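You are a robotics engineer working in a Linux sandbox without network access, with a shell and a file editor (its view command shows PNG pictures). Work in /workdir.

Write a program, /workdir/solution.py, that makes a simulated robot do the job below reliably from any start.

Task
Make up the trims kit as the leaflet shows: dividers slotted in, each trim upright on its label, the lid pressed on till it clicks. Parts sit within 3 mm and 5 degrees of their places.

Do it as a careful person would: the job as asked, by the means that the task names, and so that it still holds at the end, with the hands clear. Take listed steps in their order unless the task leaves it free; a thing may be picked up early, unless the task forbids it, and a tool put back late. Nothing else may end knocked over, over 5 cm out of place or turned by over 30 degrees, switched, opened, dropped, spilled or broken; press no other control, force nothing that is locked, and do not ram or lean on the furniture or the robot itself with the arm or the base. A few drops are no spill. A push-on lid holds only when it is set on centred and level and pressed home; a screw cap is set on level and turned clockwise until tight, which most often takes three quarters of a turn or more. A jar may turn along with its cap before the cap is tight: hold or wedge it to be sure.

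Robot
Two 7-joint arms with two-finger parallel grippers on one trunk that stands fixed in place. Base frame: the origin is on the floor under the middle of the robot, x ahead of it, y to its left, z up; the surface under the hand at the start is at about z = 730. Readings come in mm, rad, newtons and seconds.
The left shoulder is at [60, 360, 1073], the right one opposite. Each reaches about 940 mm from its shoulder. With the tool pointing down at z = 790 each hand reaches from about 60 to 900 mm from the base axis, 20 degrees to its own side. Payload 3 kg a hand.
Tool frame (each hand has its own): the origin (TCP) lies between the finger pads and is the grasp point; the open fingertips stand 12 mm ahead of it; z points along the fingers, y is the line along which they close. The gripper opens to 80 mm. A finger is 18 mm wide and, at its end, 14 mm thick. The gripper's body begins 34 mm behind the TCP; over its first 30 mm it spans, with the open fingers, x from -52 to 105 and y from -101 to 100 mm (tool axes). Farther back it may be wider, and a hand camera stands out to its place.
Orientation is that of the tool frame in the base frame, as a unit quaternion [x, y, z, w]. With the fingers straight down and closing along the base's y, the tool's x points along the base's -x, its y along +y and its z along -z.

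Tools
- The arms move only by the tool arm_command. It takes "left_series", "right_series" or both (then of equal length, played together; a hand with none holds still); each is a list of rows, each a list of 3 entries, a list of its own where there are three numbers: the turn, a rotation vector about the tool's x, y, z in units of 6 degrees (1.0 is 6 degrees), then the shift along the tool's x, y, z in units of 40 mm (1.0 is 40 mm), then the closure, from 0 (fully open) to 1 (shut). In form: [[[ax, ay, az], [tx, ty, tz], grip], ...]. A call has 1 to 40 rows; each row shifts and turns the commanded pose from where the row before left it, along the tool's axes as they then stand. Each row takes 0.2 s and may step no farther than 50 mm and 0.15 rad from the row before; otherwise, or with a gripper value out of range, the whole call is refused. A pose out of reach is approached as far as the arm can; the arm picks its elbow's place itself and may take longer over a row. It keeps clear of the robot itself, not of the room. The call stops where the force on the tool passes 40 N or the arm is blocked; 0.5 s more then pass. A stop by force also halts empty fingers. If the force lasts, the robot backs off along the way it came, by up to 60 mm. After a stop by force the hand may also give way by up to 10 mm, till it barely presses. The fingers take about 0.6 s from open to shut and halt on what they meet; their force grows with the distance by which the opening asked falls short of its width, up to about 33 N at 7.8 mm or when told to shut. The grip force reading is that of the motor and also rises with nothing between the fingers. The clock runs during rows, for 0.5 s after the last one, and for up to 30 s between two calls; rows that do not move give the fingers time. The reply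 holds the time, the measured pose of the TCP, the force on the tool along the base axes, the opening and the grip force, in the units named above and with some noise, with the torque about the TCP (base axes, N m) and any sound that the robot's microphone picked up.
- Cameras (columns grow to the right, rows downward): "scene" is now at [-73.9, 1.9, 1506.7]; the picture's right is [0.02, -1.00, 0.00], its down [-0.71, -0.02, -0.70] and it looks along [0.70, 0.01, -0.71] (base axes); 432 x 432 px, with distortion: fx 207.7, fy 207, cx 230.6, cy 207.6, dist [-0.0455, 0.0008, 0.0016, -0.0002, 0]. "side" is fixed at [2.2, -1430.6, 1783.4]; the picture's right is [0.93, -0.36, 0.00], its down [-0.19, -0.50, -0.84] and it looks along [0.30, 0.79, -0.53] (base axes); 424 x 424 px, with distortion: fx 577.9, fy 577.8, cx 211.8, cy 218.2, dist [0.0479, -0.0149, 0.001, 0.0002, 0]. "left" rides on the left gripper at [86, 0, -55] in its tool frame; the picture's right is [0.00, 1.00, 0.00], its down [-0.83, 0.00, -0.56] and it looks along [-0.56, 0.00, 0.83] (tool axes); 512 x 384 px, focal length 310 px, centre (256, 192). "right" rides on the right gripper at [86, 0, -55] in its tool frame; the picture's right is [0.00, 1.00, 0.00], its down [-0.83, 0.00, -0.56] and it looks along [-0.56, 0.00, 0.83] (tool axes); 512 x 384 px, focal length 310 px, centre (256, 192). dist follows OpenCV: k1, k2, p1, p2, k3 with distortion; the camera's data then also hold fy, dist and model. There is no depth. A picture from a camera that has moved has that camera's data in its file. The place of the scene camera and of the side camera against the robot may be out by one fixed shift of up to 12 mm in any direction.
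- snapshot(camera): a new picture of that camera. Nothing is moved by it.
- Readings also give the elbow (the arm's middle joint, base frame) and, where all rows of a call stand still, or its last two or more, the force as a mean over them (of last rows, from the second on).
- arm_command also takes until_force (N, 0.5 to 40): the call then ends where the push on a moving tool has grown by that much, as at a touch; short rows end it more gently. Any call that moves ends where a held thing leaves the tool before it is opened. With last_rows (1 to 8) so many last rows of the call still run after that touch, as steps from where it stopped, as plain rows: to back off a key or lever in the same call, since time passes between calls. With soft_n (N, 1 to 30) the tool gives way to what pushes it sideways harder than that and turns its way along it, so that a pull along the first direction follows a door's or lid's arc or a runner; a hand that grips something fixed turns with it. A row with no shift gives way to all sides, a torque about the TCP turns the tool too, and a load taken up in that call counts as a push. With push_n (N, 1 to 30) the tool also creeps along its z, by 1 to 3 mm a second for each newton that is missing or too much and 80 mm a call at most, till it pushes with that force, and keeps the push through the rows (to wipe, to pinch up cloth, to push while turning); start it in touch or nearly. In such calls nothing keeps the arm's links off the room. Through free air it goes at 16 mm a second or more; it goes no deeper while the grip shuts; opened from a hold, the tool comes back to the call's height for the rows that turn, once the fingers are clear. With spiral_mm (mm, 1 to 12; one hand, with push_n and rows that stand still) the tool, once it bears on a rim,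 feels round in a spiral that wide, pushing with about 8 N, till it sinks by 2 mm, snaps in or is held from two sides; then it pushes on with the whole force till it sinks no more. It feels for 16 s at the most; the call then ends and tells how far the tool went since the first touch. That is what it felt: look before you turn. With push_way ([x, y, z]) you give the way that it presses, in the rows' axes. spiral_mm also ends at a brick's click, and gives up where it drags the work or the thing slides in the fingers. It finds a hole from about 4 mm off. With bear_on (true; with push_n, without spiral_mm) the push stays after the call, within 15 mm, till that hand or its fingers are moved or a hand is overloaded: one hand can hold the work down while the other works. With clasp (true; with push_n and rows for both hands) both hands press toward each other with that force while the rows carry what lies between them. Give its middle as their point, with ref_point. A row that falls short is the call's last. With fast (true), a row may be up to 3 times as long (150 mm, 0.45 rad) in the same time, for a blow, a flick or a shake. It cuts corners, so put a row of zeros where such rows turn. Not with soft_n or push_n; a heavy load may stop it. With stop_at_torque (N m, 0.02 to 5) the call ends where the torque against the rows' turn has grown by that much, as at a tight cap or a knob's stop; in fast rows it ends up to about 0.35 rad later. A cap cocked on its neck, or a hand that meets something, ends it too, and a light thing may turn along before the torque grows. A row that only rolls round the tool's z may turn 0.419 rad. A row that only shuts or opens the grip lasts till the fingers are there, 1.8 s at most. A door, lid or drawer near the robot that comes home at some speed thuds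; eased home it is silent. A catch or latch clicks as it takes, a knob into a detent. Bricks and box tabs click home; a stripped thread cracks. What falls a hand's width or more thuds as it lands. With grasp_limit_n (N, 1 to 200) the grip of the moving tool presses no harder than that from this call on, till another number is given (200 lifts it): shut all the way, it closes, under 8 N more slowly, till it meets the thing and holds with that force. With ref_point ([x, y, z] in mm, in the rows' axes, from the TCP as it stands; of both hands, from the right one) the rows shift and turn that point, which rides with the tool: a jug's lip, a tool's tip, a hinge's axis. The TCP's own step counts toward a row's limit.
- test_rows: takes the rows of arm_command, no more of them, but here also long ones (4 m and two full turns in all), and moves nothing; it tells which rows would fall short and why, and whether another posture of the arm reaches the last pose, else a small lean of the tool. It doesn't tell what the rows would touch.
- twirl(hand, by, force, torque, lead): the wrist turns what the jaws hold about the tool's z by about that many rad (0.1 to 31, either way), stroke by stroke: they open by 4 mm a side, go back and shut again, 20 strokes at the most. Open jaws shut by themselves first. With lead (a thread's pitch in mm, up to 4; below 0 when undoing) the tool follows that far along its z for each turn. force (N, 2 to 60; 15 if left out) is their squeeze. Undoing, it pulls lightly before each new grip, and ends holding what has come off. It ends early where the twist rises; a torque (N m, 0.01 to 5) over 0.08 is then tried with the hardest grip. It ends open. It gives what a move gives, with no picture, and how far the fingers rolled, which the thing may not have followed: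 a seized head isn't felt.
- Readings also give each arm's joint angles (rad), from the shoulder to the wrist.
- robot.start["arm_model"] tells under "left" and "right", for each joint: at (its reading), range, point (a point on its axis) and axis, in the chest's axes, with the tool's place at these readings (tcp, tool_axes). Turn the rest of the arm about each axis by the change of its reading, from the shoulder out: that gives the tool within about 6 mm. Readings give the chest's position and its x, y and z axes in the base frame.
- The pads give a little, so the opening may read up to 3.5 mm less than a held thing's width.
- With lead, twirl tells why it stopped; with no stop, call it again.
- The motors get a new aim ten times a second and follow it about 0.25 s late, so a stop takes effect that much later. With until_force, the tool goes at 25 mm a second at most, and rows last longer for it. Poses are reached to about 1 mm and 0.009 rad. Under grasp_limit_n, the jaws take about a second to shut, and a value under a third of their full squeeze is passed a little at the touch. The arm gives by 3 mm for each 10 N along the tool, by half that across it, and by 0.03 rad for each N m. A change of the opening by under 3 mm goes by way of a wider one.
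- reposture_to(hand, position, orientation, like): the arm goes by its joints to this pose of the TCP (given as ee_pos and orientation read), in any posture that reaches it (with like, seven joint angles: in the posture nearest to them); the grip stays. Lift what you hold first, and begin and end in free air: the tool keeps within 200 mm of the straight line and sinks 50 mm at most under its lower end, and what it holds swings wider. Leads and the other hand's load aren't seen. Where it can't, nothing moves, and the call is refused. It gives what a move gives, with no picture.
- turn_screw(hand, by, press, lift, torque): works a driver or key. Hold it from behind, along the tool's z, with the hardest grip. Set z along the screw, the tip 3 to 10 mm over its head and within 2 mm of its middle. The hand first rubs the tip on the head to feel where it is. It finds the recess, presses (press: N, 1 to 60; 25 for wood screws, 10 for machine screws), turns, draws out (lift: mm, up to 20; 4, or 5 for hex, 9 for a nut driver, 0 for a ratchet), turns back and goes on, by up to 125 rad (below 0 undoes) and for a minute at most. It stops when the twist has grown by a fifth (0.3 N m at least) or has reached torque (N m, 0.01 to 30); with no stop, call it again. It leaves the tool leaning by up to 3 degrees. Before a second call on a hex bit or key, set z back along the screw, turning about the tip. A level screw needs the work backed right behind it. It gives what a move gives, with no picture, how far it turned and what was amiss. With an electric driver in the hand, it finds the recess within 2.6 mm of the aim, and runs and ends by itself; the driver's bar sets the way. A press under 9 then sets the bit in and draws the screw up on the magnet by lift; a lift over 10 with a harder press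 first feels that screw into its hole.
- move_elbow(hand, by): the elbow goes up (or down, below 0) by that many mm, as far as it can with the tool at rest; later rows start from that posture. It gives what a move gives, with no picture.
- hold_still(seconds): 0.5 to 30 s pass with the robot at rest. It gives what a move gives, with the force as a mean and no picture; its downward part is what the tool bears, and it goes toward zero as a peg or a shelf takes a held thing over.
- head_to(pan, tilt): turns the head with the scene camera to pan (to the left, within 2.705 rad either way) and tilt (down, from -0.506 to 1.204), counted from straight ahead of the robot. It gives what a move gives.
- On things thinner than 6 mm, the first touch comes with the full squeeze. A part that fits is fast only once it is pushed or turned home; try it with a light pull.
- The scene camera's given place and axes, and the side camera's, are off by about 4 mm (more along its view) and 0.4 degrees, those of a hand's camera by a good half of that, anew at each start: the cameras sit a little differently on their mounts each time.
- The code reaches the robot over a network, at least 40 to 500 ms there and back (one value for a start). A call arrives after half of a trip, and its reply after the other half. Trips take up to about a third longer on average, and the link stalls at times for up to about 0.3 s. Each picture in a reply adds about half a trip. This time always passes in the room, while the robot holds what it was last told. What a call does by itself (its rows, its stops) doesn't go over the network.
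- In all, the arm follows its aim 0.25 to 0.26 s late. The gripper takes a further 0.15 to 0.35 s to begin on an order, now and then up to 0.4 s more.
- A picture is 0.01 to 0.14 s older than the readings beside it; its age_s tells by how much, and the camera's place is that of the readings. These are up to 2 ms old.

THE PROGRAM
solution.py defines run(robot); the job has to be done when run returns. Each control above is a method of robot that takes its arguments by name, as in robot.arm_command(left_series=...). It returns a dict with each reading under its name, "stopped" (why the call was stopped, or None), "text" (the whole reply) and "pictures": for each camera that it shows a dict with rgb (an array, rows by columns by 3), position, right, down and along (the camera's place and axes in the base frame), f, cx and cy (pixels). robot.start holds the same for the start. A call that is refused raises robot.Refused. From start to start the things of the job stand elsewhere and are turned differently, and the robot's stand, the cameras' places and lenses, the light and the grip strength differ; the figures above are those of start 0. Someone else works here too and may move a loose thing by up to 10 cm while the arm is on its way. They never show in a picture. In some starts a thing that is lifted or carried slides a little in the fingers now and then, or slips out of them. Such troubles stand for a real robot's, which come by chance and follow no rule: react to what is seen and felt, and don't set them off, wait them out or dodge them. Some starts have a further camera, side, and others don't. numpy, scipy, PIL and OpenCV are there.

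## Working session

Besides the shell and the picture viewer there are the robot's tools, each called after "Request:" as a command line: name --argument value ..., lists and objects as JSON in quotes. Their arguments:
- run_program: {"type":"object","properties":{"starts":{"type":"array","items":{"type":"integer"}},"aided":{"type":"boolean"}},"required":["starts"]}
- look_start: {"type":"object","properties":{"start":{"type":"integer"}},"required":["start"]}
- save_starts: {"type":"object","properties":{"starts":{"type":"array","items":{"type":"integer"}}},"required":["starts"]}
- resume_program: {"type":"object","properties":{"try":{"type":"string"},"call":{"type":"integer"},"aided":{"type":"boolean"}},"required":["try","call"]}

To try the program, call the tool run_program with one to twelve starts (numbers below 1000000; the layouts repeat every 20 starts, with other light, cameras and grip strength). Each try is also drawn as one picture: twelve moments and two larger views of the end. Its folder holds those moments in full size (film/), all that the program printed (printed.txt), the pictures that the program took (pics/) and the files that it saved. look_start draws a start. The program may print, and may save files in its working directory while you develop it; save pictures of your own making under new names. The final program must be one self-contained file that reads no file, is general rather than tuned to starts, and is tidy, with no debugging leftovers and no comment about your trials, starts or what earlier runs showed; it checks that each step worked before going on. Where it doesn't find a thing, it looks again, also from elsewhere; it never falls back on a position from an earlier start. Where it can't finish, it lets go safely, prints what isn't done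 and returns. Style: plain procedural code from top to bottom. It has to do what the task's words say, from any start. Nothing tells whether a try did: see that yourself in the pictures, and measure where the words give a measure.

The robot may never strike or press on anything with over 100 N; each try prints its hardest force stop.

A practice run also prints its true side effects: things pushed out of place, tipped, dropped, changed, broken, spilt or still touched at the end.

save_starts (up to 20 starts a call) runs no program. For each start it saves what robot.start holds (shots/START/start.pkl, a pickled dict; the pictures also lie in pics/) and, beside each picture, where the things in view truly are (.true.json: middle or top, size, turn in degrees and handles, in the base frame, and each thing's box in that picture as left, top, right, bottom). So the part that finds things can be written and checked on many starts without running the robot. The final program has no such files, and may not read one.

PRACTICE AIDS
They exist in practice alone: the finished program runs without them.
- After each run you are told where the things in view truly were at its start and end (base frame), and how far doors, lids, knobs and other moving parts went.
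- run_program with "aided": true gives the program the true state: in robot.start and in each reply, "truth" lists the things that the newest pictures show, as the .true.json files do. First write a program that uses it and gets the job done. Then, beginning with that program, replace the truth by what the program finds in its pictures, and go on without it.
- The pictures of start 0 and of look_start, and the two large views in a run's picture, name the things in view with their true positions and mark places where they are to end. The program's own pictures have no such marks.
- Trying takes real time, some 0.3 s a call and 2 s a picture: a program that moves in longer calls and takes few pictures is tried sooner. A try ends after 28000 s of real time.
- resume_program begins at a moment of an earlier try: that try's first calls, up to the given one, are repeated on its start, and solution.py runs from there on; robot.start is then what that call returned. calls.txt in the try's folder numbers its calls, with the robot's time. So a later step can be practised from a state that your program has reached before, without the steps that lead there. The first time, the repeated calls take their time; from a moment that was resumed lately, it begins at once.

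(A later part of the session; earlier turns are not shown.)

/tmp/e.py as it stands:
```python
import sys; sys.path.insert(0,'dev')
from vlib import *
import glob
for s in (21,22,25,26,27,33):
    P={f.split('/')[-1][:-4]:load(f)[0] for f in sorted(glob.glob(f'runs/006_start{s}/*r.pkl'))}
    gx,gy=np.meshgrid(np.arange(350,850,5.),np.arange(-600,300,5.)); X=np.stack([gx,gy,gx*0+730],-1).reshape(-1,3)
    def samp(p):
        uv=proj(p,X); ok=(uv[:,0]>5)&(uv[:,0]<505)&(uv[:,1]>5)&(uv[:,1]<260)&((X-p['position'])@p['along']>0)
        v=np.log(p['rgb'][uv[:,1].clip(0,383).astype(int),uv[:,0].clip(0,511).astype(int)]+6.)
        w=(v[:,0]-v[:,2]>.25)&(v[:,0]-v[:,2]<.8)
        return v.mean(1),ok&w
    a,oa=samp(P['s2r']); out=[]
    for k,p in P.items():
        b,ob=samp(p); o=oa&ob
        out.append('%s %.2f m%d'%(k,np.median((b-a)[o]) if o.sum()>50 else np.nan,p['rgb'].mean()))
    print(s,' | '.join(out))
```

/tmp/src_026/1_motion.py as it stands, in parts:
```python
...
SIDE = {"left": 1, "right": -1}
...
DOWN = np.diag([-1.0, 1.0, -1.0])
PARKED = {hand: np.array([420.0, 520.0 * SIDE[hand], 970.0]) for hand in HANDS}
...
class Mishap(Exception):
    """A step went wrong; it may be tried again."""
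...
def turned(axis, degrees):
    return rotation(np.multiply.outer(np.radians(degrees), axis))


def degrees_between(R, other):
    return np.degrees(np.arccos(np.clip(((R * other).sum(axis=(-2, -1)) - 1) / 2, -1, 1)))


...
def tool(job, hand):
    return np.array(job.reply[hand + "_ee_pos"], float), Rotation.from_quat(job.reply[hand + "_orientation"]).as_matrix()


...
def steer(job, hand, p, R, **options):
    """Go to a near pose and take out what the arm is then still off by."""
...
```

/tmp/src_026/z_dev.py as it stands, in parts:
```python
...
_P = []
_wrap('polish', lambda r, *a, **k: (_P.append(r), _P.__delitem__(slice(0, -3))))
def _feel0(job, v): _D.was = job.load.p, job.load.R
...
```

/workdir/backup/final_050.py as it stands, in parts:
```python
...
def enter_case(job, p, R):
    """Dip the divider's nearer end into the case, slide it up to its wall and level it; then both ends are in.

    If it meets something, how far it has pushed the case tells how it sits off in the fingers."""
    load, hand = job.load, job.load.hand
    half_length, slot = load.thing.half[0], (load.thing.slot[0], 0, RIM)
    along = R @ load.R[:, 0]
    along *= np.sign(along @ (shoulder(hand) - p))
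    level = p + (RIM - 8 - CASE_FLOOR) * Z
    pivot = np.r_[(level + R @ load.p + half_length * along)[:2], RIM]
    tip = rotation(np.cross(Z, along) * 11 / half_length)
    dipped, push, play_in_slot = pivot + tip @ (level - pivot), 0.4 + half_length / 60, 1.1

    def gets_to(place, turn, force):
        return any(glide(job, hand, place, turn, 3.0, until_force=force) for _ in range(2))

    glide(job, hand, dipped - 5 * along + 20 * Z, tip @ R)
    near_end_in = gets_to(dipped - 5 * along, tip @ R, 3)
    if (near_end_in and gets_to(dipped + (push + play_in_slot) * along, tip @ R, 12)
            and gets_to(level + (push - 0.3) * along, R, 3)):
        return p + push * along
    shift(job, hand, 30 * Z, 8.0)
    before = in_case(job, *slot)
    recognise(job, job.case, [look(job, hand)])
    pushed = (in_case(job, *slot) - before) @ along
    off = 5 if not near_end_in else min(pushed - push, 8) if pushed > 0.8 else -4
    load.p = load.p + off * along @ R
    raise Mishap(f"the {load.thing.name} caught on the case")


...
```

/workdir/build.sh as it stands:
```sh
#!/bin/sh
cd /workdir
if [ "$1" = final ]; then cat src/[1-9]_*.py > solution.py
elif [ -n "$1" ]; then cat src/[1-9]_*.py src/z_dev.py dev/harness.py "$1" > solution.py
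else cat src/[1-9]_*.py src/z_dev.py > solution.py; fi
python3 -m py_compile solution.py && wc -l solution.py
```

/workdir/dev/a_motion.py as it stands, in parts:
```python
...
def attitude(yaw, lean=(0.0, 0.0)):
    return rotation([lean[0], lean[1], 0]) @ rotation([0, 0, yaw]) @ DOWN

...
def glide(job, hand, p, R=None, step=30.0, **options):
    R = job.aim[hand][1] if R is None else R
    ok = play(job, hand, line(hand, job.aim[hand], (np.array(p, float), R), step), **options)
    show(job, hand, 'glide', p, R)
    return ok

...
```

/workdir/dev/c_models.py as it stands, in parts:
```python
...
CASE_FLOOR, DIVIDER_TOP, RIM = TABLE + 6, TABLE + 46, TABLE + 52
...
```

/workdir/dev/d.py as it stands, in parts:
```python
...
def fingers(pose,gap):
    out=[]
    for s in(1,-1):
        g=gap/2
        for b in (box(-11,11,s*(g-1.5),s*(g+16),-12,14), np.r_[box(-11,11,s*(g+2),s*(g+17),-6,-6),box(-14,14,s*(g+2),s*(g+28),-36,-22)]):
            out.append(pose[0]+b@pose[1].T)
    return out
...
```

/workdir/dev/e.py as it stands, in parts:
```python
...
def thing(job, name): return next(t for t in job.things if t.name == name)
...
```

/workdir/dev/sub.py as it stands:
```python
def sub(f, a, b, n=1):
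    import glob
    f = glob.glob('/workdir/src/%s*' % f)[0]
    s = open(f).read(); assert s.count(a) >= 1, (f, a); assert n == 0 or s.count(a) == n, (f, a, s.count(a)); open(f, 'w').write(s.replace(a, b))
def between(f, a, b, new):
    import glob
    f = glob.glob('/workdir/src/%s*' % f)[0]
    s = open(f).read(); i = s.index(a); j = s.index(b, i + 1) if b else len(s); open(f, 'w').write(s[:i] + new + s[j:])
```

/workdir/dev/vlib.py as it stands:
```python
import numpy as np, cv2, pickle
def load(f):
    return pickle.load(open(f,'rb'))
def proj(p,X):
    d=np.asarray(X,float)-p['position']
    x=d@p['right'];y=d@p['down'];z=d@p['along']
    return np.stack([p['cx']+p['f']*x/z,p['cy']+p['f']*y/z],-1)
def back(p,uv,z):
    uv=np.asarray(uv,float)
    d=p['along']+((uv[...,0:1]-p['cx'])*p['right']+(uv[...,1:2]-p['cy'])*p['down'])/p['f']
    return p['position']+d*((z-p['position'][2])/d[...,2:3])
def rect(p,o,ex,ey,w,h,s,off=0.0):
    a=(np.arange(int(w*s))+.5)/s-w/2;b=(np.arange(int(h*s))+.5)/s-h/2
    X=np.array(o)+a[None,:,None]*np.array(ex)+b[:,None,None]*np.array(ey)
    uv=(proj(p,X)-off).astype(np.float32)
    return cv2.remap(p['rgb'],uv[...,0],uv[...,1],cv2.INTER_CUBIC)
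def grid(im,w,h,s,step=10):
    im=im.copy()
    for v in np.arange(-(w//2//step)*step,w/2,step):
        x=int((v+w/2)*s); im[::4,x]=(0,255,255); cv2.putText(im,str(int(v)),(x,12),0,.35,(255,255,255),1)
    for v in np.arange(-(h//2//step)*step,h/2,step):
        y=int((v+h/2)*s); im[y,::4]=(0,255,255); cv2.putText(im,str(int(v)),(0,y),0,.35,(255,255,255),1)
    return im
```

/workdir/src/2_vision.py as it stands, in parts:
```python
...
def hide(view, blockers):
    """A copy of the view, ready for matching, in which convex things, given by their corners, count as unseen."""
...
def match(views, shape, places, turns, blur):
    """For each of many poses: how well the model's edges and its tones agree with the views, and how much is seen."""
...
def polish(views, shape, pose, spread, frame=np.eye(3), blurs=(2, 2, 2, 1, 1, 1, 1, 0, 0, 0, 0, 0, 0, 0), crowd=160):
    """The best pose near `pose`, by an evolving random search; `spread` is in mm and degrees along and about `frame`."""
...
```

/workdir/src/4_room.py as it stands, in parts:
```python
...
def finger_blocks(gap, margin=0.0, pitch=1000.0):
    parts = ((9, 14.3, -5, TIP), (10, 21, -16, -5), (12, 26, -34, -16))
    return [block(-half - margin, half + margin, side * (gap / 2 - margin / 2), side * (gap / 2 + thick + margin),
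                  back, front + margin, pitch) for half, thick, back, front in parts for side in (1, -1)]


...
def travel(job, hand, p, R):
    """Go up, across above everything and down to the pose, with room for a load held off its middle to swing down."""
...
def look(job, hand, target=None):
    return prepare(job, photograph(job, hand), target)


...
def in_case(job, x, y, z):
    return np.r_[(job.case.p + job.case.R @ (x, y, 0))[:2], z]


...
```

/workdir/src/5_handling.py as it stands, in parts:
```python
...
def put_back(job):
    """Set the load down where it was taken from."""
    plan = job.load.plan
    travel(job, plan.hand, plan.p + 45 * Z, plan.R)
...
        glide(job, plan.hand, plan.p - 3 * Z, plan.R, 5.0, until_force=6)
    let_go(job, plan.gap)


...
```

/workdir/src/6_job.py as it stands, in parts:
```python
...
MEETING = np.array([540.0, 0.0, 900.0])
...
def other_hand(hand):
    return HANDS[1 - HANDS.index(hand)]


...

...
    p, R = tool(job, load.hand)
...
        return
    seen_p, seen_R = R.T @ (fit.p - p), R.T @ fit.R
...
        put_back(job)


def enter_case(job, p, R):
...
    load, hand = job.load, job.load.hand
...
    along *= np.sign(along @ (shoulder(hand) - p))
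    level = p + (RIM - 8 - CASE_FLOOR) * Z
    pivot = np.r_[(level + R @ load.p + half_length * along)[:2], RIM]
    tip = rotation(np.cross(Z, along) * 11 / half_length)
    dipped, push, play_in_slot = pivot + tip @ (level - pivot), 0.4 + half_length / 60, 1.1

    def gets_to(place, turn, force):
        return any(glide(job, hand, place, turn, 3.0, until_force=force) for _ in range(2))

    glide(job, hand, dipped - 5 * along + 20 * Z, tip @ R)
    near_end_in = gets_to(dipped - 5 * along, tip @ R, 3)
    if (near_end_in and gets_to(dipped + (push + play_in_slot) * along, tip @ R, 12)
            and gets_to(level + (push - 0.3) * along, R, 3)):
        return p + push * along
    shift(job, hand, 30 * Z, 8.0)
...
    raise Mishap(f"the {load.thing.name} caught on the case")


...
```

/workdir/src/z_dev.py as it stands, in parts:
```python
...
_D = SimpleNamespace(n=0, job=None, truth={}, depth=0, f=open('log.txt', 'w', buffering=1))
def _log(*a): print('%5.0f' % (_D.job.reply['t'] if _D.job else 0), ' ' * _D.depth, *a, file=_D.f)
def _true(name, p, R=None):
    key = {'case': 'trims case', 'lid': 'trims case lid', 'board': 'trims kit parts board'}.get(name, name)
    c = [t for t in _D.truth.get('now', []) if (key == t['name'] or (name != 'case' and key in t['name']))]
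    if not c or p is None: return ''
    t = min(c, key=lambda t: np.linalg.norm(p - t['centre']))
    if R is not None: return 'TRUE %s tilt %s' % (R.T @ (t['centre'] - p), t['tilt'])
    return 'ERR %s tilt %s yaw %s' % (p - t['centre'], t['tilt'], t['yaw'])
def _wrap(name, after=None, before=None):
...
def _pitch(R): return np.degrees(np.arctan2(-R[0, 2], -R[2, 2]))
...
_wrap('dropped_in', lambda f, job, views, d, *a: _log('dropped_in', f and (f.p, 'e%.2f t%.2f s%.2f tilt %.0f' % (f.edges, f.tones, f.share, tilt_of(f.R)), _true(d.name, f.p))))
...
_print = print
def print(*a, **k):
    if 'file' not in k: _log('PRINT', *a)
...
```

```bash
cd /workdir; python3 - <<'E'
import sys; sys.path.insert(0,'dev')
from sub import *
sub('6_','''def enter_case(job, p, R):
    """Dip the divider's nearer end into the case, slide it up to its wall and level it; then both ends are in.

    If it meets something, how far it has pushed the case tells how it sits off in the fingers."""
    load, hand = job.load, job.load.hand
    half_length, slot = load.thing.half[0], (load.thing.slot[0], 0, RIM)
    along = R @ load.R[:, 0]
''','''def inspect_divider(job):
    """Show the held divider to the other hand's camera, to see how it sits in the fingers; put it back if it has slid far."""
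    load, viewer = job.load, other_hand(job.load.hand)
    side, sides = SIDE[viewer], load.thing.sides
    travel(job, load.hand, MEETING - 100 * side * Y, DOWN)
    glide(job, viewer, MEETING + (0, 80 * side, 75), turned(X, -40 * side) @ attitude(-side * np.pi / 2), 44.0)
    p, R = tool(job, load.hand)
    views = [hide(look(job, viewer), [p + corners @ R.T for corners in finger_blocks(load.width, 2.5)])]
    glide(job, viewer, PARKED[viewer], DOWN, 44.0)
    slips = np.array(list(product(range(-24, 25, 4), [0], range(-12, 33, 4), range(-40, 41, 4))))
    places, turns = p + (load.p + slips[:, :3]) @ R.T, R @ turned(Y, slips[:, 3]) @ load.R
    likeliest = np.argsort(-match(views, sides, places, turns, 2)[0])[:5]
    fit = max((polish(views, sides, (places[i], turns[i]), (2, 0, 2, 0, 2, 0), R) for i in likeliest), key=lambda one: one.edges)
    if fit.edges < 0.5:
        return
    seen_p, seen_R = R.T @ (fit.p - p), R.T @ fit.R
    slid_far = seen_p[2] - load.p[2] > 9 or degrees_between(seen_R, load.R) > 7
    taken_from = load.plan.p + load.plan.R @ load.p
    load.plan.R = load.plan.R @ load.R @ seen_R.T
    load.plan.p, load.p, load.R = taken_from - load.plan.R @ seen_p, seen_p, seen_R
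    if slid_far:
        put_back(job)


def enter_case(job, p, R):
    """Dip the divider's nearer end into the case, slide it up to its wall and level it; then both ends are in."""
    load, hand = job.load, job.load.hand
    half_length, along = load.thing.half[0], R @ load.R[:, 0]
''')
between('6_','''    before = in_case(job, *slot)
''','''    raise Mishap(f"the {load.thing.name} caught''','''    inspect_divider(job)
''')
sub('5_','''    travel(job, plan.hand, plan.p + 45 * Z, plan.R)
    glide(job, plan.hand, plan.p - 3 * Z, plan.R, 5.0, until_force=6)
''','''    travel(job, plan.hand, plan.p + 45 * Z, plan.R)
    if steer(job, plan.hand, plan.p + 16 * Z, plan.R, until_force=6):
        glide(job, plan.hand, plan.p - 3 * Z, plan.R, 5.0, until_force=6)
''')
sub('z_',"""_print = print
""","""def _insp0(job): _D.L = job.load; _D.was = job.load.p, job.load.R; _log('INSPECT')
def _insp(r, job):
    L = _D.L; f = max(_P, key=lambda one: one.edges)
    _log('inspected', _D.n, 'SEEN', L.p - _D.was[0], 'pitch %.1f' % _pitch(L.R), ['e%.2f t%.2f' % (x.edges, x.tones) for x in _P], _true(L.thing.name, f.p))
_wrap('inspect_divider', _insp, _insp0)
_print = print
""")
E
sed -i 's/_P.__delitem__(slice(0, -3))/_P.__delitem__(slice(0, -(5 if a[1] is getattr(getattr(_D.job.load, "thing", None), "sides", None) else 3)))/' src/z_dev.py
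./build.sh dev/x14.py
```

```text
2091 solution.py
```

```bash
cd /workdir; diff -r backup/src_049 src | head -90; tail -8 solution.py; ls runs | tail -3
```

```text
diff -r backup/src_049/4_room.py src/4_room.py
82c82
<     """Go up, across above everything and down to the pose."""
---
>     """Go up, across above everything and down to the pose, with room for a load held off its middle to swing down."""
86a87
>     swing = min(load.thing.half[0], 55) if load and abs(load.p[0]) > 8 else 0
92c93
<         if lowest > RIM + 12 and clearance(standing_about(job), points, places, turns).min() > 12:
---
>         if lowest > RIM + 12 + swing and clearance(standing_about(job), points, places, turns).min() > 12:
diff -r backup/src_049/5_handling.py src/5_handling.py
130c130,131
<     glide(job, plan.hand, plan.p - 3 * Z, plan.R, 5.0, until_force=6)
---
>     if steer(job, plan.hand, plan.p + 16 * Z, plan.R, until_force=6):
>         glide(job, plan.hand, plan.p - 3 * Z, plan.R, 5.0, until_force=6)
diff -r backup/src_049/6_job.py src/6_job.py
218,219c218,240
< def enter_case(job, p, R):
<     """Dip the divider's nearer end into the case, slide it up to its wall and level it; then both ends are in.
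---
> def inspect_divider(job):
>     """Show the held divider to the other hand's camera, to see how it sits in the fingers; put it back if it has slid far."""
>     load, viewer = job.load, other_hand(job.load.hand)
>     side, sides = SIDE[viewer], load.thing.sides
>     travel(job, load.hand, MEETING - 100 * side * Y, DOWN)
>     glide(job, viewer, MEETING + (0, 80 * side, 75), turned(X, -40 * side) @ attitude(-side * np.pi / 2), 44.0)
>     p, R = tool(job, load.hand)
>     views = [hide(look(job, viewer), [p + corners @ R.T for corners in finger_blocks(load.width, 2.5)])]
>     glide(job, viewer, PARKED[viewer], DOWN, 44.0)
>     slips = np.array(list(product(range(-24, 25, 4), [0], range(-12, 33, 4), range(-40, 41, 4))))
>     places, turns = p + (load.p + slips[:, :3]) @ R.T, R @ turned(Y, slips[:, 3]) @ load.R
>     likeliest = np.argsort(-match(views, sides, places, turns, 2)[0])[:5]
>     fit = max((polish(views, sides, (places[i], turns[i]), (2, 0, 2, 0, 2, 0), R) for i in likeliest), key=lambda one: one.edges)
>     if fit.edges < 0.5:
>         return
>     seen_p, seen_R = R.T @ (fit.p - p), R.T @ fit.R
>     slid_far = seen_p[2] - load.p[2] > 9 or degrees_between(seen_R, load.R) > 7
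>     taken_from = load.plan.p + load.plan.R @ load.p
>     load.plan.R = load.plan.R @ load.R @ seen_R.T
>     load.plan.p, load.p, load.R = taken_from - load.plan.R @ seen_p, seen_p, seen_R
>     if slid_far:
>         put_back(job)
> 
221c242,243
<     If it meets something, how far it has pushed the case tells how it sits off in the fingers."""
---
> def enter_case(job, p, R):
>     """Dip the divider's nearer end into the case, slide it up to its wall and level it; then both ends are in."""
223,224c245
<     half_length, slot = load.thing.half[0], (load.thing.slot[0], 0, RIM)
<     along = R @ load.R[:, 0]
---
>     half_length, along = load.thing.half[0], R @ load.R[:, 0]
240,244c261
<     before = in_case(job, *slot)
<     recognise(job, job.case, [look(job, hand)])
<     pushed = (in_case(job, *slot) - before) @ along
<     off = 5 if not near_end_in else min(pushed - push, 8) if pushed > 0.8 else -4
<     load.p = load.p + off * along @ R
---
>     inspect_divider(job)
diff -r backup/src_049/z_dev.py src/z_dev.py
64c64
< _wrap('polish', lambda r, *a, **k: (_P.append(r), _P.__delitem__(slice(0, -3))))
---
> _wrap('polish', lambda r, *a, **k: (_P.append(r), _P.__delitem__(slice(0, -(5 if a[1] is getattr(getattr(_D.job.load, "thing", None), "sides", None) else 3)))))
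79a80,84
> def _insp0(job): _D.L = job.load; _D.was = job.load.p, job.load.R; _log('INSPECT')
> def _insp(r, job):
>     L = _D.L; f = max(_P, key=lambda one: one.edges)
>     _log('inspected', _D.n, 'SEEN', L.p - _D.was[0], 'pitch %.1f' % _pitch(L.R), ['e%.2f t%.2f' % (x.edges, x.tones) for x in _P], _true(L.thing.name, f.p))
> _wrap('inspect_divider', _insp, _insp0)
def run(robot):
    job = new_job(robot)
    _RNG.r = np.random.default_rng(int(abs(robot.start['left_force'][0] * 1000 + robot.start['left_ee_pos'][0] * 10)))
    check_cameras(job)
    take_stock(job)
    _log('DONE', see_through(job, slot_divider, job.dividers[:1]) and see_through(job, slot_divider, job.dividers[1:]))
    _state(job, job.busy or 'right', 'short divider', 'case')
    withdraw(job)
051_start184
051_start188
051_start201
```

Request:
run_program --starts '[188,195]' --aided true

```text
start 188: the program ran to its end; ended at 610 s after 288 calls; force stops 0; side effects: none; picture: runs/052_start188/film.png
truly, at the start (base frame, mm): trims case middle [638.0, -134.0, 756.0], turned -94.0 degrees; long divider middle [558.0, -455.0, 758.0], turned -90.0 degrees; short divider middle [591.0, -395.0, 758.0], turned -90.0 degrees; short divider middle [621.0, -515.0, 758.0], turned -90.0 degrees; short divider middle [651.0, -395.0, 758.0], turned -90.0 degrees; small white spool middle [450.0, -36.0, 749.0], turned -66.0 degrees; small red spool middle [548.0, 128.0, 757.0], turned 157.0 degrees; small blue spool middle [749.0, 116.0, 757.0], turned -76.0 degrees; needle tube middle [737.0, 355.0, 749.0], turned -150.0 degrees; elastic roll middle [428.0, 327.0, 745.0], turned 52.0 degrees; size label roll middle [785.0, -196.0, 745.0], turned -34.0 degrees; orange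 button pot middle [771.0, 178.0, 756.0], turned 65.0 degrees; press stud tin middle [479.0, -127.0, 744.0], turned -55.0 degrees; trims case lid middle [751.0, -455.0, 752.0], turned -90.0 degrees; small pink spool middle [562.0, 206.0, 757.0], turned -90.0 degrees; trims kit parts board middle [667.0, 171.0, 734.0], turned -90.0 degrees
truly, at the end (base frame, mm): trims case middle [628.0, -176.0, 756.0], turned -92.0 degrees; long divider middle [628.0, -175.0, 756.0], turned -92.0 degrees; short divider middle [628.0, -176.0, 756.0], turned 179.0 degrees; short divider middle [630.0, -114.0, 756.0], turned -2.0 degrees; short divider middle [627.0, -236.0, 756.0], turned 179.0 degrees; small white spool middle [450.0, -36.0, 749.0], turned -66.0 degrees; small red spool middle [548.0, 128.0, 757.0], turned 157.0 degrees; small blue spool middle [749.0, 116.0, 757.0], turned -76.0 degrees; needle tube middle [737.0, 355.0, 749.0], turned -150.0 degrees; elastic roll middle [428.0, 327.0, 745.0], turned 52.0 degrees; size label roll middle [785.0, -196.0, 745.0], turned -34.0 degrees; orange button pot middle [771.0, 178.0, 756.0], turned 65.0 degrees; press stud tin middle [479.0, -127.0, 744.0], turned -55.0 degrees; trims case lid middle [751.0, -455.0, 752.0], turned -90.0 degrees; trims kit parts board middle [683.0, -455.0, 740.0], turned -90.0 degrees; purple button pot middle [637.0, 273.0, 756.0], turned -90.0 degrees
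the short divider caught on the case; trying again
the short divider caught on the case; trying again
the short divider caught on the case; trying again

start 195: the program ran to its end; ended at 577 s after 279 calls; force stops 0; side effects: none; picture: runs/052_start195/film.png
truly, at the start (base frame, mm): trims case middle [458.0, -80.0, 756.0], turned 22.0 degrees; long divider middle [558.0, -355.0, 758.0], turned -90.0 degrees; short divider middle [591.0, -295.0, 758.0], turned -90.0 degrees; short divider middle [621.0, -415.0, 758.0], turned -90.0 degrees; short divider middle [651.0, -295.0, 758.0], turned -90.0 degrees; small white spool middle [471.0, 232.0, 749.0], turned 25.0 degrees; small red spool middle [565.0, 223.0, 757.0], turned 145.0 degrees; small blue spool middle [795.0, -19.0, 749.0], turned 134.0 degrees; needle tube middle [666.0, -122.0, 749.0], turned 95.0 degrees; elastic roll middle [519.0, 152.0, 745.0], turned 97.0 degrees; size label roll middle [785.0, 75.0, 745.0], turned -62.0 degrees; orange button pot middle [773.0, -81.0, 748.0], turned -18.0 degrees; press stud tin middle [726.0, -173.0, 744.0], turned -2.0 degrees; trims case lid middle [775.0, -413.0, 752.0], turned 100.0 degrees; small pink spool middle [578.0, 309.0, 757.0], turned -90.0 degrees; trims kit parts board middle [683.0, 275.0, 734.0], turned -90.0 degrees
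truly, at the end (base frame, mm): trims case middle [449.0, -73.0, 756.0], turned 22.0 degrees; long divider middle [448.0, -73.0, 756.0], turned -158.0 degrees; short divider middle [392.0, -95.0, 756.0], turned -68.0 degrees; short divider middle [449.0, -72.0, 756.0], turned -68.0 degrees; short divider middle [506.0, -51.0, 756.0], turned -68.0 degrees; small white spool middle [471.0, 232.0, 749.0], turned 25.0 degrees; small red spool middle [565.0, 223.0, 757.0], turned 145.0 degrees; small blue spool middle [795.0, -19.0, 749.0], turned 134.0 degrees; needle tube middle [666.0, -122.0, 749.0], turned 95.0 degrees; elastic roll middle [519.0, 152.0, 745.0], turned 97.0 degrees; size label roll middle [785.0, 75.0, 745.0], turned -62.0 degrees; orange button pot middle [773.0, -81.0, 748.0], turned -18.0 degrees; press stud tin middle [726.0, -173.0, 744.0], turned -2.0 degrees; trims case lid middle [774.0, -413.0, 751.0], turned 100.0 degrees; small pink spool middle [578.0, 309.0, 757.0], turned -90.0 degrees; purple button pot middle [653.0, 377.0, 756.0], turned -90.0 degrees
the short divider caught on the case; trying again
the short divider is not right down in its slot; trying again
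the short divider caught on the case; trying again
the short divider caught on the case; trying again
```

```bash
cd /workdir; for r in 188 195; do echo == $r; grep -E "EMUL|inhand|stop |let go|held|PRINT|RETRIEVE|HAND_OVER|PUT_BACK|DRAG|SLIDE|inspected|JOINTS|see case|REPLY" runs/052_start$r/log.txt | grep -v -E "caught|touch|grown" | sed -e "s/ \['e0[^]]*s[01][^]]*\]//" -e 's/tilt 0 yaw.*//' | cut -c1-190 | sed -n '9,130p' | tr -s ' '; done; python3 dev/e.py 052_start188 $(grep inspected runs/052_start188/log.txt | awk '{print $3}')
```

```text
== 188
 170 inhand 22 TRUE [-4.3 0.3 20.3] tilt 24
 170 see case [22] True [ 633.4 -134.4 756. ] 
 172 stop right [649.9, -74.4, 823.8] [-0.4, 0.1, 0.9] gap 1.8
 175 stop right [648.9, -74.3, 823.8] [0.2, 0.2, -0.7] gap 1.8
 195 PUT_BACK cpu 40 wall 228
 208 stop right [621.7, -545.7, 782.6] [-0.1, 0.6, -0.9] gap 1.8
 210 let go [ 621.7 -545.7 782.6] gap 1.8 -> 17.0 [-0.1, 0.6, -0.9]
 214 inspected 23 SEEN [-4.3 -0. 20.3] pitch 24.2 ['e0.71 t0.76', 'e0.71 t0.76', 'e0.71 t0.76', 'e0.71 t0.76', 'e0.71 t0.76'] ERR [ 0.1 0.3 -0.3] tilt 24 yaw 180.0
 226 held short divider 2.5 [-13.7 -0. 14.9] pitch 0.2
 233 inhand 25 TRUE [ 1.2 0. -0.3] tilt 0
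 233 see case [25] True [ 632.9 -134.6 756. ] 
 243 stop right [648.1, -73.9, 770.6] [0.1, 0.3, 0.3] gap 2.4
 246 let go [648.1 -73.9 770.6] gap 2.4 -> 12.0 [0.1, 0.3, 0.3]
 256 EMULATED HANG pitch 13 centre -19.6 32.2 droop 31
 270 held short divider 2.0 [-19.7 0. 32.5] pitch 12.7
 279 inhand 27 TRUE [-9.7 0.2 13.6] tilt 3
 279 see case [27] True [ 617.2 -131.6 756. ] 
 284 inhand 28 TRUE [-11.2 -0.3 11.6] tilt 0
 284 see case [28] True [ 625.7 -134.8 756. ] 
 286 stop right [637.5, -135.6, 839.2] [-0.1, -0.5, -0.8] gap 1.7
 288 stop right [638.3, -135.6, 838.5] [-0.7, 0.7, 1.0] gap 1.7
 307 inspected 29 SEEN [-11.2 0. 8.9] pitch -3.0 ['e0.51 t0.73', 'e0.51 t0.73', 'e0.46 t0.74', 'e0.51 t0.73', 'e0.51 t0.73'] ERR [-0.9 0.3 1.6] tilt 4 yaw -179.0
 310 inhand 30 TRUE [-0.7 0.1 1. ] tilt 1
 310 see case [30] True [ 626. -134.6 756. ] 
 320 stop right [601.7, -133.4, 782.6] [-0.5, -0.8, -0.5] gap 1.7
 323 let go [ 601.7 -133.4 782.6] gap 1.7 -> 12.0 [-0.5, -0.8, -0.5]
 398 see case [44, 45] True [ 624.9 -134.7 756. ] 
 409 SLIDE_CASE short divider cpu 55 wall 472
 415 see case [57] True [ 625. -135.6 756. ] 
 429 see case [58] True [ 626.3 -174. 756. ] 
 503 EMULATED HANG pitch 33 centre -13.4 36.6 droop 53
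 516 held short divider 2.2 [-13.1 0. 37.2] pitch 33.3
 527 inhand 76 TRUE [ 0.4 0. 22.4] tilt 33
 527 see case [76] True [ 626.5 -174.3 756. ] 
 529 stop right [609.8, -234.4, 833.1] [-1.6, 0.3, -0.2] gap 2.2
 530 stop right [609.8, -234.2, 832.1] [-0.8, 0.1, -0.3] gap 2.2
 546 PUT_BACK cpu 60 wall 608
 559 stop right [651.5, -425.3, 782.1] [0.0, 0.2, 0.2] gap 2.2
 561 let go [ 651.5 -425.3 782.1] gap 2.2 -> 11.0 [0.0, 0.2, 0.2]
 565 inspected 77 SEEN [ 1.3 -0. 21.8] pitch 34.4 ['e0.60 t0.76', 'e0.60 t0.76', 'e0.60 t0.76', 'e0.60 t0.76', 'e0.60 t0.76'] ERR [-1. 0.2 0.4] tilt 33 yaw -180.0
 582 held short divider 2.0 [-13.9 -0. 14.3] pitch 0.1
 589 inhand 79 TRUE [-0.2 -0.4 -0.2] tilt 0
 589 see case [79] True [ 629.3 -175.4 756. ] 
 598 stop right [611.8, -235.9, 770.8] [-1.2, -1.0, 2.2] gap 2.0
 601 let go [ 611.8 -235.9 770.8] gap 2.0 -> 12.0 [-1.2, -1.0, 2.2]
== 195
 163 JOINTS right [-0.03, 0.187, 0.588, 2.634, -0.291, 0.365, -1.134] short [ 1.1 -0.1 4.8]
 163 inhand 22 TRUE [ 0.3 0.3 18.9] tilt 28
 163 see case [22] True [455.3 -80.6 756. ] 
 165 stop right [404.7, -116.9, 823.3] [-1.0, 0.1, -0.2] gap 2.4
 167 stop right [404.7, -117.4, 820.2] [0.9, -0.3, 0.1] gap 2.4
 185 PUT_BACK cpu 36 wall 221
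 197 stop right [592.2, -321.2, 794.7] [0.2, 0.6, 0.7] gap 2.4
 198 let go [ 592.2 -321.2 794.7] gap 2.4 -> 17.0 [0.2, 0.6, 0.7]
 202 inspected 23 SEEN [ 1.9 0. 19. ] pitch 28.8 ['e0.67 t0.70', 'e0.67 t0.70', 'e0.67 t0.70', 'e0.67 t0.70', 'e0.67 t0.70'] ERR [-1.3 0.1 0.5] tilt 28 yaw 180.0
 219 held short divider 2.7 [-13.1 -0. 14.8] pitch 0.3
 225 inhand 26 TRUE [ 3.1 -0.2 -7.3] tilt 7
 225 see case [26] True [452.6 -77.9 756. ] 
 234 stop right [401.3, -113.0, 800.2] [0.0, -0.5, 0.1] gap 2.7
 236 stop right [400.4, -111.3, 788.4] [0.5, -0.7, -1.0] gap 2.7
 241 let go [ 400.4 -111.3 788.4] gap 2.7 -> 12.0 [0.5, -0.7, -1.0]
 245 see case [27] True [453. -78. 756.] 
 257 stop right [381.6, -59.4, 798.4] [-1.2, 0.9, 7.3] gap 0.1
 260 JOINTS right [-0.253, 0.178, 0.738, 2.66, -0.316, 0.365, -2.731] short [ 4.7 -2.3 -1.1]
 260 stop right [411.3, -141.1, 829.6] [0.3, -0.7, 1.3] gap 0.1
 262 stop right [410.8, -141.1, 828.7] [-0.7, 1.4, 6.2] gap 0.1
 265 see case [28] True [452.5 -78.2 756. ] 
 268 stop right [382.9, -59.9, 799.6] [0.8, -0.9, 1.2] gap 0.1
 271 stop right [381.8, -59.8, 799.1] [-0.1, -1.2, 3.3] gap 0.1
 276 stop right [409.4, -138.4, 829.5] [0.1, 0.0, 1.3] gap 0.1
 277 stop right [411.2, -137.1, 828.7] [0.7, 0.3, 5.3] gap 0.1
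 282 see case [29] True [452.6 -78. 756. ] 
 284 stop right [379.8, -60.5, 799.2] [-1.3, -0.3, 1.8] gap 0.1
 287 stop right [380.1, -60.5, 798.7] [-0.7, 1.0, 4.9] gap 0.1
 291 stop right [410.2, -139.4, 829.4] [0.3, 0.8, 1.2] gap 0.1
 292 stop right [411.9, -138.4, 828.6] [0.8, -1.2, 5.9] gap 0.1
 296 PRINT the short divider is not right down in its slot; trying again
 296 RETRIEVE short divider cpu 38 wall 351
 301 JOINTS right [-0.459, -0.642, 1.002, 2.723, 0.688, 0.93, -1.461] short [ 0.6 -0.4 1.1]
 306 JOINTS right [-0.482, -0.005, 1.044, 2.375, 0.002, 0.768, -2.628] short [ 0.2 1.5 -1.2]
 314 JOINTS right [-0.398, -0.963, 1.236, 2.648, 0.991, 1.182, 0.412] short [-0.2 0.5 2.3]
 314 see case [30, 31] True [453.1 -78.2 756. ] 
 324 JOINTS right [-1.011, -0.553, 1.874, 2.564, 0.384, 0.602, -1.414] short [ 0. -1.7 -1.7]
 335 held short divider 2.3 [-25.7 -0. 15.5] pitch 0.1
 341 JOINTS right [-1.463, -0.298, 2.18, 2.625, 0.637, 0.419, -1.785] short [0.9 0.9 0.8]
 341 inhand 33 TRUE [0. 0.1 0.7] tilt 0
 341 see case [33] True [452.1 -78.4 756. ] 
 349 stop right [404.8, -124.6, 772.0] [0.3, 0.1, 1.1] gap 2.3
 352 let go [ 404.8 -124.6 772. ] gap 2.3 -> 12.0 [0.3, 0.1, 1.1]
 370 EMULATED HANG pitch 24 centre -17.0 35.9 droop 45
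 382 held short divider 2.1 [-17. 0. 35.6] pitch 23.8
 392 inhand 35 TRUE [-2.6 0. 20.3] tilt 24
 392 see case [35] True [449.6 -76.9 756. ] 
 395 stop right [454.1, -90.0, 836.1] [0.4, -0.2, -1.3] gap 2.1
 396 stop right [453.7, -90.4, 835.1] [0.1, 0.3, -0.2] gap 2.1
 414 PUT_BACK cpu 44 wall 482
 425 stop right [620.4, -443.8, 784.4] [1.1, -0.4, 0.6] gap 2.1
 427 let go [ 620.4 -443.8 784.4] gap 2.1 -> 17.0 [1.1, -0.4, 0.6]
 431 inspected 36 SEEN [-2.3 0. 20.4] pitch 25.2 ['e0.67 t0.72', 'e0.67 t0.72', 'e0.67 t0.72', 'e0.67 t0.72', 'e0.67 t0.72'] ERR [-0.6 -0.2 -0.4] tilt 24 yaw -180.0
 443 held short divider 2.1 [-13.7 0. 15.1] pitch 0.1
 449 inhand 38 TRUE [-0.2 0. 0.9] tilt 0
 449 see case [38] True [448.7 -72.5 756. ] 
 458 stop right [454.2, -85.9, 772.1] [-0.1, -1.0, 0.2] gap 2.1
 461 let go [454.2 -85.9 772.1] gap 2.1 -> 12.0 [-0.1, -1.0, 0.2]
 471 EMULATED HANG pitch 28 centre -12.1 36.0 droop 48
 484 held short divider 2.1 [-12. 0. 35.7] pitch 28.2
 494 inhand 40 TRUE [ 2. 0.4 20.5] tilt 28
 494 see case [40] True [449. -73.6 756. ] 
 496 stop right [511.0, -65.6, 829.4] [-0.1, -0.3, 0.1] gap 2.1
 498 stop right [510.8, -64.8, 825.9] [-0.6, 0.4, -0.4] gap 2.1
 516 PUT_BACK cpu 46 wall 597
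 528 stop right [649.9, -320.7, 784.0] [1.0, -0.2, 1.5] gap 2.1
 530 let go [ 649.9 -320.7 784. ] gap 2.1 -> 17.0 [1.0, -0.2, 1.5]
 534 inspected 41 SEEN [ 2.9 0. 21.2] pitch 29.4 ['e0.71 t0.74', 'e0.71 t0.74', 'e0.71 t0.74', 'e0.71 t0.74', 'e0.71 t0.74'] ERR [-1.3 -0.2 -0.7] tilt 28 yaw -180.0
 549 held short divider 2.3 [-13.4 -0. 14.5] pitch -0.1
 555 inhand 43 TRUE [ 0.7 0.5 -0.4] tilt 1
 555 see case [43] True [449. -71.3 756. ] 
 564 stop right [510.3, -62.3, 770.1] [1.7, 0.3, 0.8] gap 2.3
 568 let go [510.3 -62.3 770.1] gap 2.3 -> 12.0 [1.7, 0.3, 0.8]
```

View /workdir/v/m1.png

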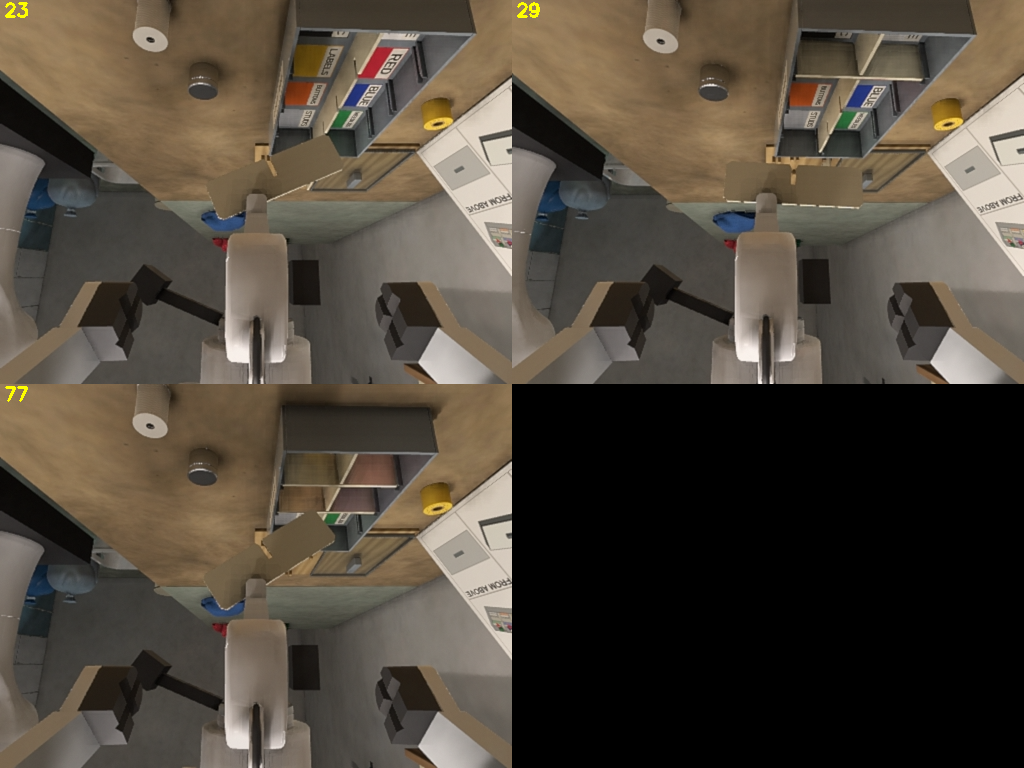

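```bash
cd /workdir; awk '$1>=318 && $1<=504' runs/052_start188/log.txt | grep -v -E "see (needle|blue|red|white|stud|orange|size|elastic|pink|purple|press|small|label)" | cut -c1-220; grep -l "SLIDE_CASE short" runs/0[34]*/log.txt; grep -n "see leaflet" runs/052_start188/log.txt | head -3; python3 dev/e.py 052_start188 31 32 33 34 35 36
```

```text
  320   stop right [601.7, -133.4, 782.6] [-0.5, -0.8, -0.5] gap 1.7
  323   let go [ 601.7 -133.4  782.6] gap 1.7 -> 12.0 [-0.5, -0.8, -0.5]
  327  SLOT_DIVIDER short divider cpu 42 wall 384
  327   FIND_AGAIN  short divider cpu 42 wall 384
  359    see short divider [31, 32] False None  ['e0.19 t0.55 s2.66 x'] 
  366    see short divider [43] True [633.1  -0.4 758. ] tilt 0 yaw -2.6 ['e0.48 t0.63 s0.60', 'e0.40 t0.60 s0.77'] ERR [ 5.1 73.6  2. ] tilt 0 yaw -3.0
  366   plan 4 None
  398   see case [44, 45] True [ 624.9 -134.7  756. ] tilt 0 yaw -92.6 ['e0.67 t0.45 s2.61'] ERR [-8.1  0.3  0. ] tilt 0 yaw -92.0
  398   see leaflet [44, 45] True [ 945.2 -139.5  844. ] tilt 28 yaw -0.0 ['e0.89 t0.36 s2.05'] ERR [ 12.2   0.5 -19. ] tilt 0 yaw -90.0
  398   see lid [44, 45] True [ 750.4 -454.4  752. ] tilt 0 yaw -89.9 ['e0.65 t0.85 s1.59', 'e0.65 t0.85 s1.59'] ERR [-0.6  0.6  0. ] tilt 0 yaw -90.0
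  398   see board [44, 45] True [667.  171.4 734. ] tilt 0 yaw -0.1 ['e0.97 t0.84 s3.31'] ERR [-0.   0.4  0. ] tilt 0 yaw -90.0
  398   see board [44, 45] True [849.4 171.1 734. ] tilt 0 yaw -0.1 ['e0.43 t0.77 s3.42'] ERR [182.4   0.1   0. ] tilt 0 yaw -90.0
  398   see short divider [44, 45] True [ 650.8 -394.3  758. ] tilt 0 yaw -90.0 ['e0.40 t0.50 s2.60', 'e0.31 t0.11 s1.73 x'] ERR [-0.2  0.7  0. ] tilt 0 yaw -90.0
  398   FIND_AGAIN  short divider cpu 55 wall 464
  409    see short divider [56] True [634.    0.3 758. ] tilt 0 yaw 177.4 ['e0.49 t0.62 s0.57', 'e0.44 t0.47 s0.77'] ERR [ 6.  74.3  2. ] tilt 0 yaw -3.0
  409   plan 4 None
  409   SLIDE_CASE short divider cpu 55 wall 472
  409    plan 24 ('right', array([ 558.8, -101.8,  789. ]), 'lean 0 gap 18 cost 9', '', '', '')
  415    see case [57] True [ 625.  -135.6  756. ] tilt 0 yaw -92.6 ['e0.82 t0.49 s0.49'] ERR [ 0.  -0.6  0. ] tilt 0 yaw -93.0
  415    plan 24 ('right', array([ 559. , -102.5,  789. ]), 'lean 0 gap 18 cost 9', '', '', '')
  429    see case [58] True [ 626.3 -174.   756. ] tilt 0 yaw -92.3 ['e0.78 t0.49 s0.51'] ERR [0.3 0.  0. ] tilt 0 yaw -92.0
  429   plan 4 ('right', array([620.5,   0.9, 773. ]), 'lean 0 gap 17 cost 1', 'direct', '', '')
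  435   see short divider [59] False [634.    0.3 758. ] tilt 0 yaw 177.4 ['e0.33 t0.56 s0.26 x', 'e0.30 t0.56 s0.30 x'] ERR [  6.  113.3   2. ] tilt 0 yaw -3.0
  435   FIND_AGAIN  short divider cpu 56 wall 500
  441    REPOSTURE right [-0.459, -0.311, 0.044, 2.695, 0.014, 0.757, -0.426] None
  447    see short divider [60] False [634.    0.3 758. ] tilt 0 yaw 177.4 ['e0.35 t0.53 s0.30 x', 'e0.29 t0.49 s0.69 x'] ERR [  6.  113.3   2. ] tilt 0 yaw -3.0
  453    see short divider [61] False [634.    0.3 758. ] tilt 0 yaw 177.4 ['e0.36 t0.37 s0.70 x'] ERR [  6.  113.3   2. ] tilt 0 yaw -3.0
  461    see short divider [62] False [634.    0.3 758. ] tilt 0 yaw 177.4 ['e0.31 t0.55 s0.32 x', 'e0.25 t0.47 s0.54 x'] ERR [  6.  113.3   2. ] tilt 0 yaw -3.0
  496    see short divider [63, 64] True [ 650.6 -394.7  758. ] tilt 0 yaw 90.0 ['e0.45 t0.45 s2.60'] ERR [-0.4  0.3  0. ] tilt 0 yaw -90.0
  496   plan 4 ('right', array([ 650.6, -408.2,  773. ]), 'lean 0 gap 17 cost 1', 'direct', '', '')
  503   see short divider [75] True [ 651.3 -394.6  758. ] tilt 0 yaw 90.3 ['e0.64 t0.59 s0.59'] ERR [0.3 0.4 0. ] tilt 0 yaw -90.0
  503   plan 4 ('right', array([ 651.3, -408.1,  773. ]), 'lean 0 gap 11 cost 7', 'direct', '', '')
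  503   EMULATED HANG pitch 33 centre -13.4 36.6 droop 53
runs/032_start4/log.txt
runs/032_start8/log.txt
runs/034_start7/log.txt
runs/044_start141/log.txt
runs/045_start141/log.txt
runs/046_start141/log.txt
runs/047_start174/log.txt
1:   28  see leaflet [1, 2] True [ 951.2 -139.3  844. ] tilt 28 yaw 0.2 ['e0.83 t0.38 s1.84', 'e0.57 t0.27 s1.51'] ERR [ 18.2   0.7 -19. ] tilt 0 yaw -90.0
4:   70  see leaflet [1, 2] True [ 946.2 -139.5  844. ] tilt 28 yaw -0.1 ['e0.96 t0.38 s1.85', 'e0.95 t0.38 s1.85'] ERR [ 13.2   0.5 -19. ] tilt 0 yaw -90.0
82:  398   see leaflet [44, 45] True [ 945.2 -139.5  844. ] tilt 28 yaw -0.0 ['e0.89 t0.36 s2.05'] ERR [ 12.2   0.5 -19. ] tilt 0 yaw -90.0
```

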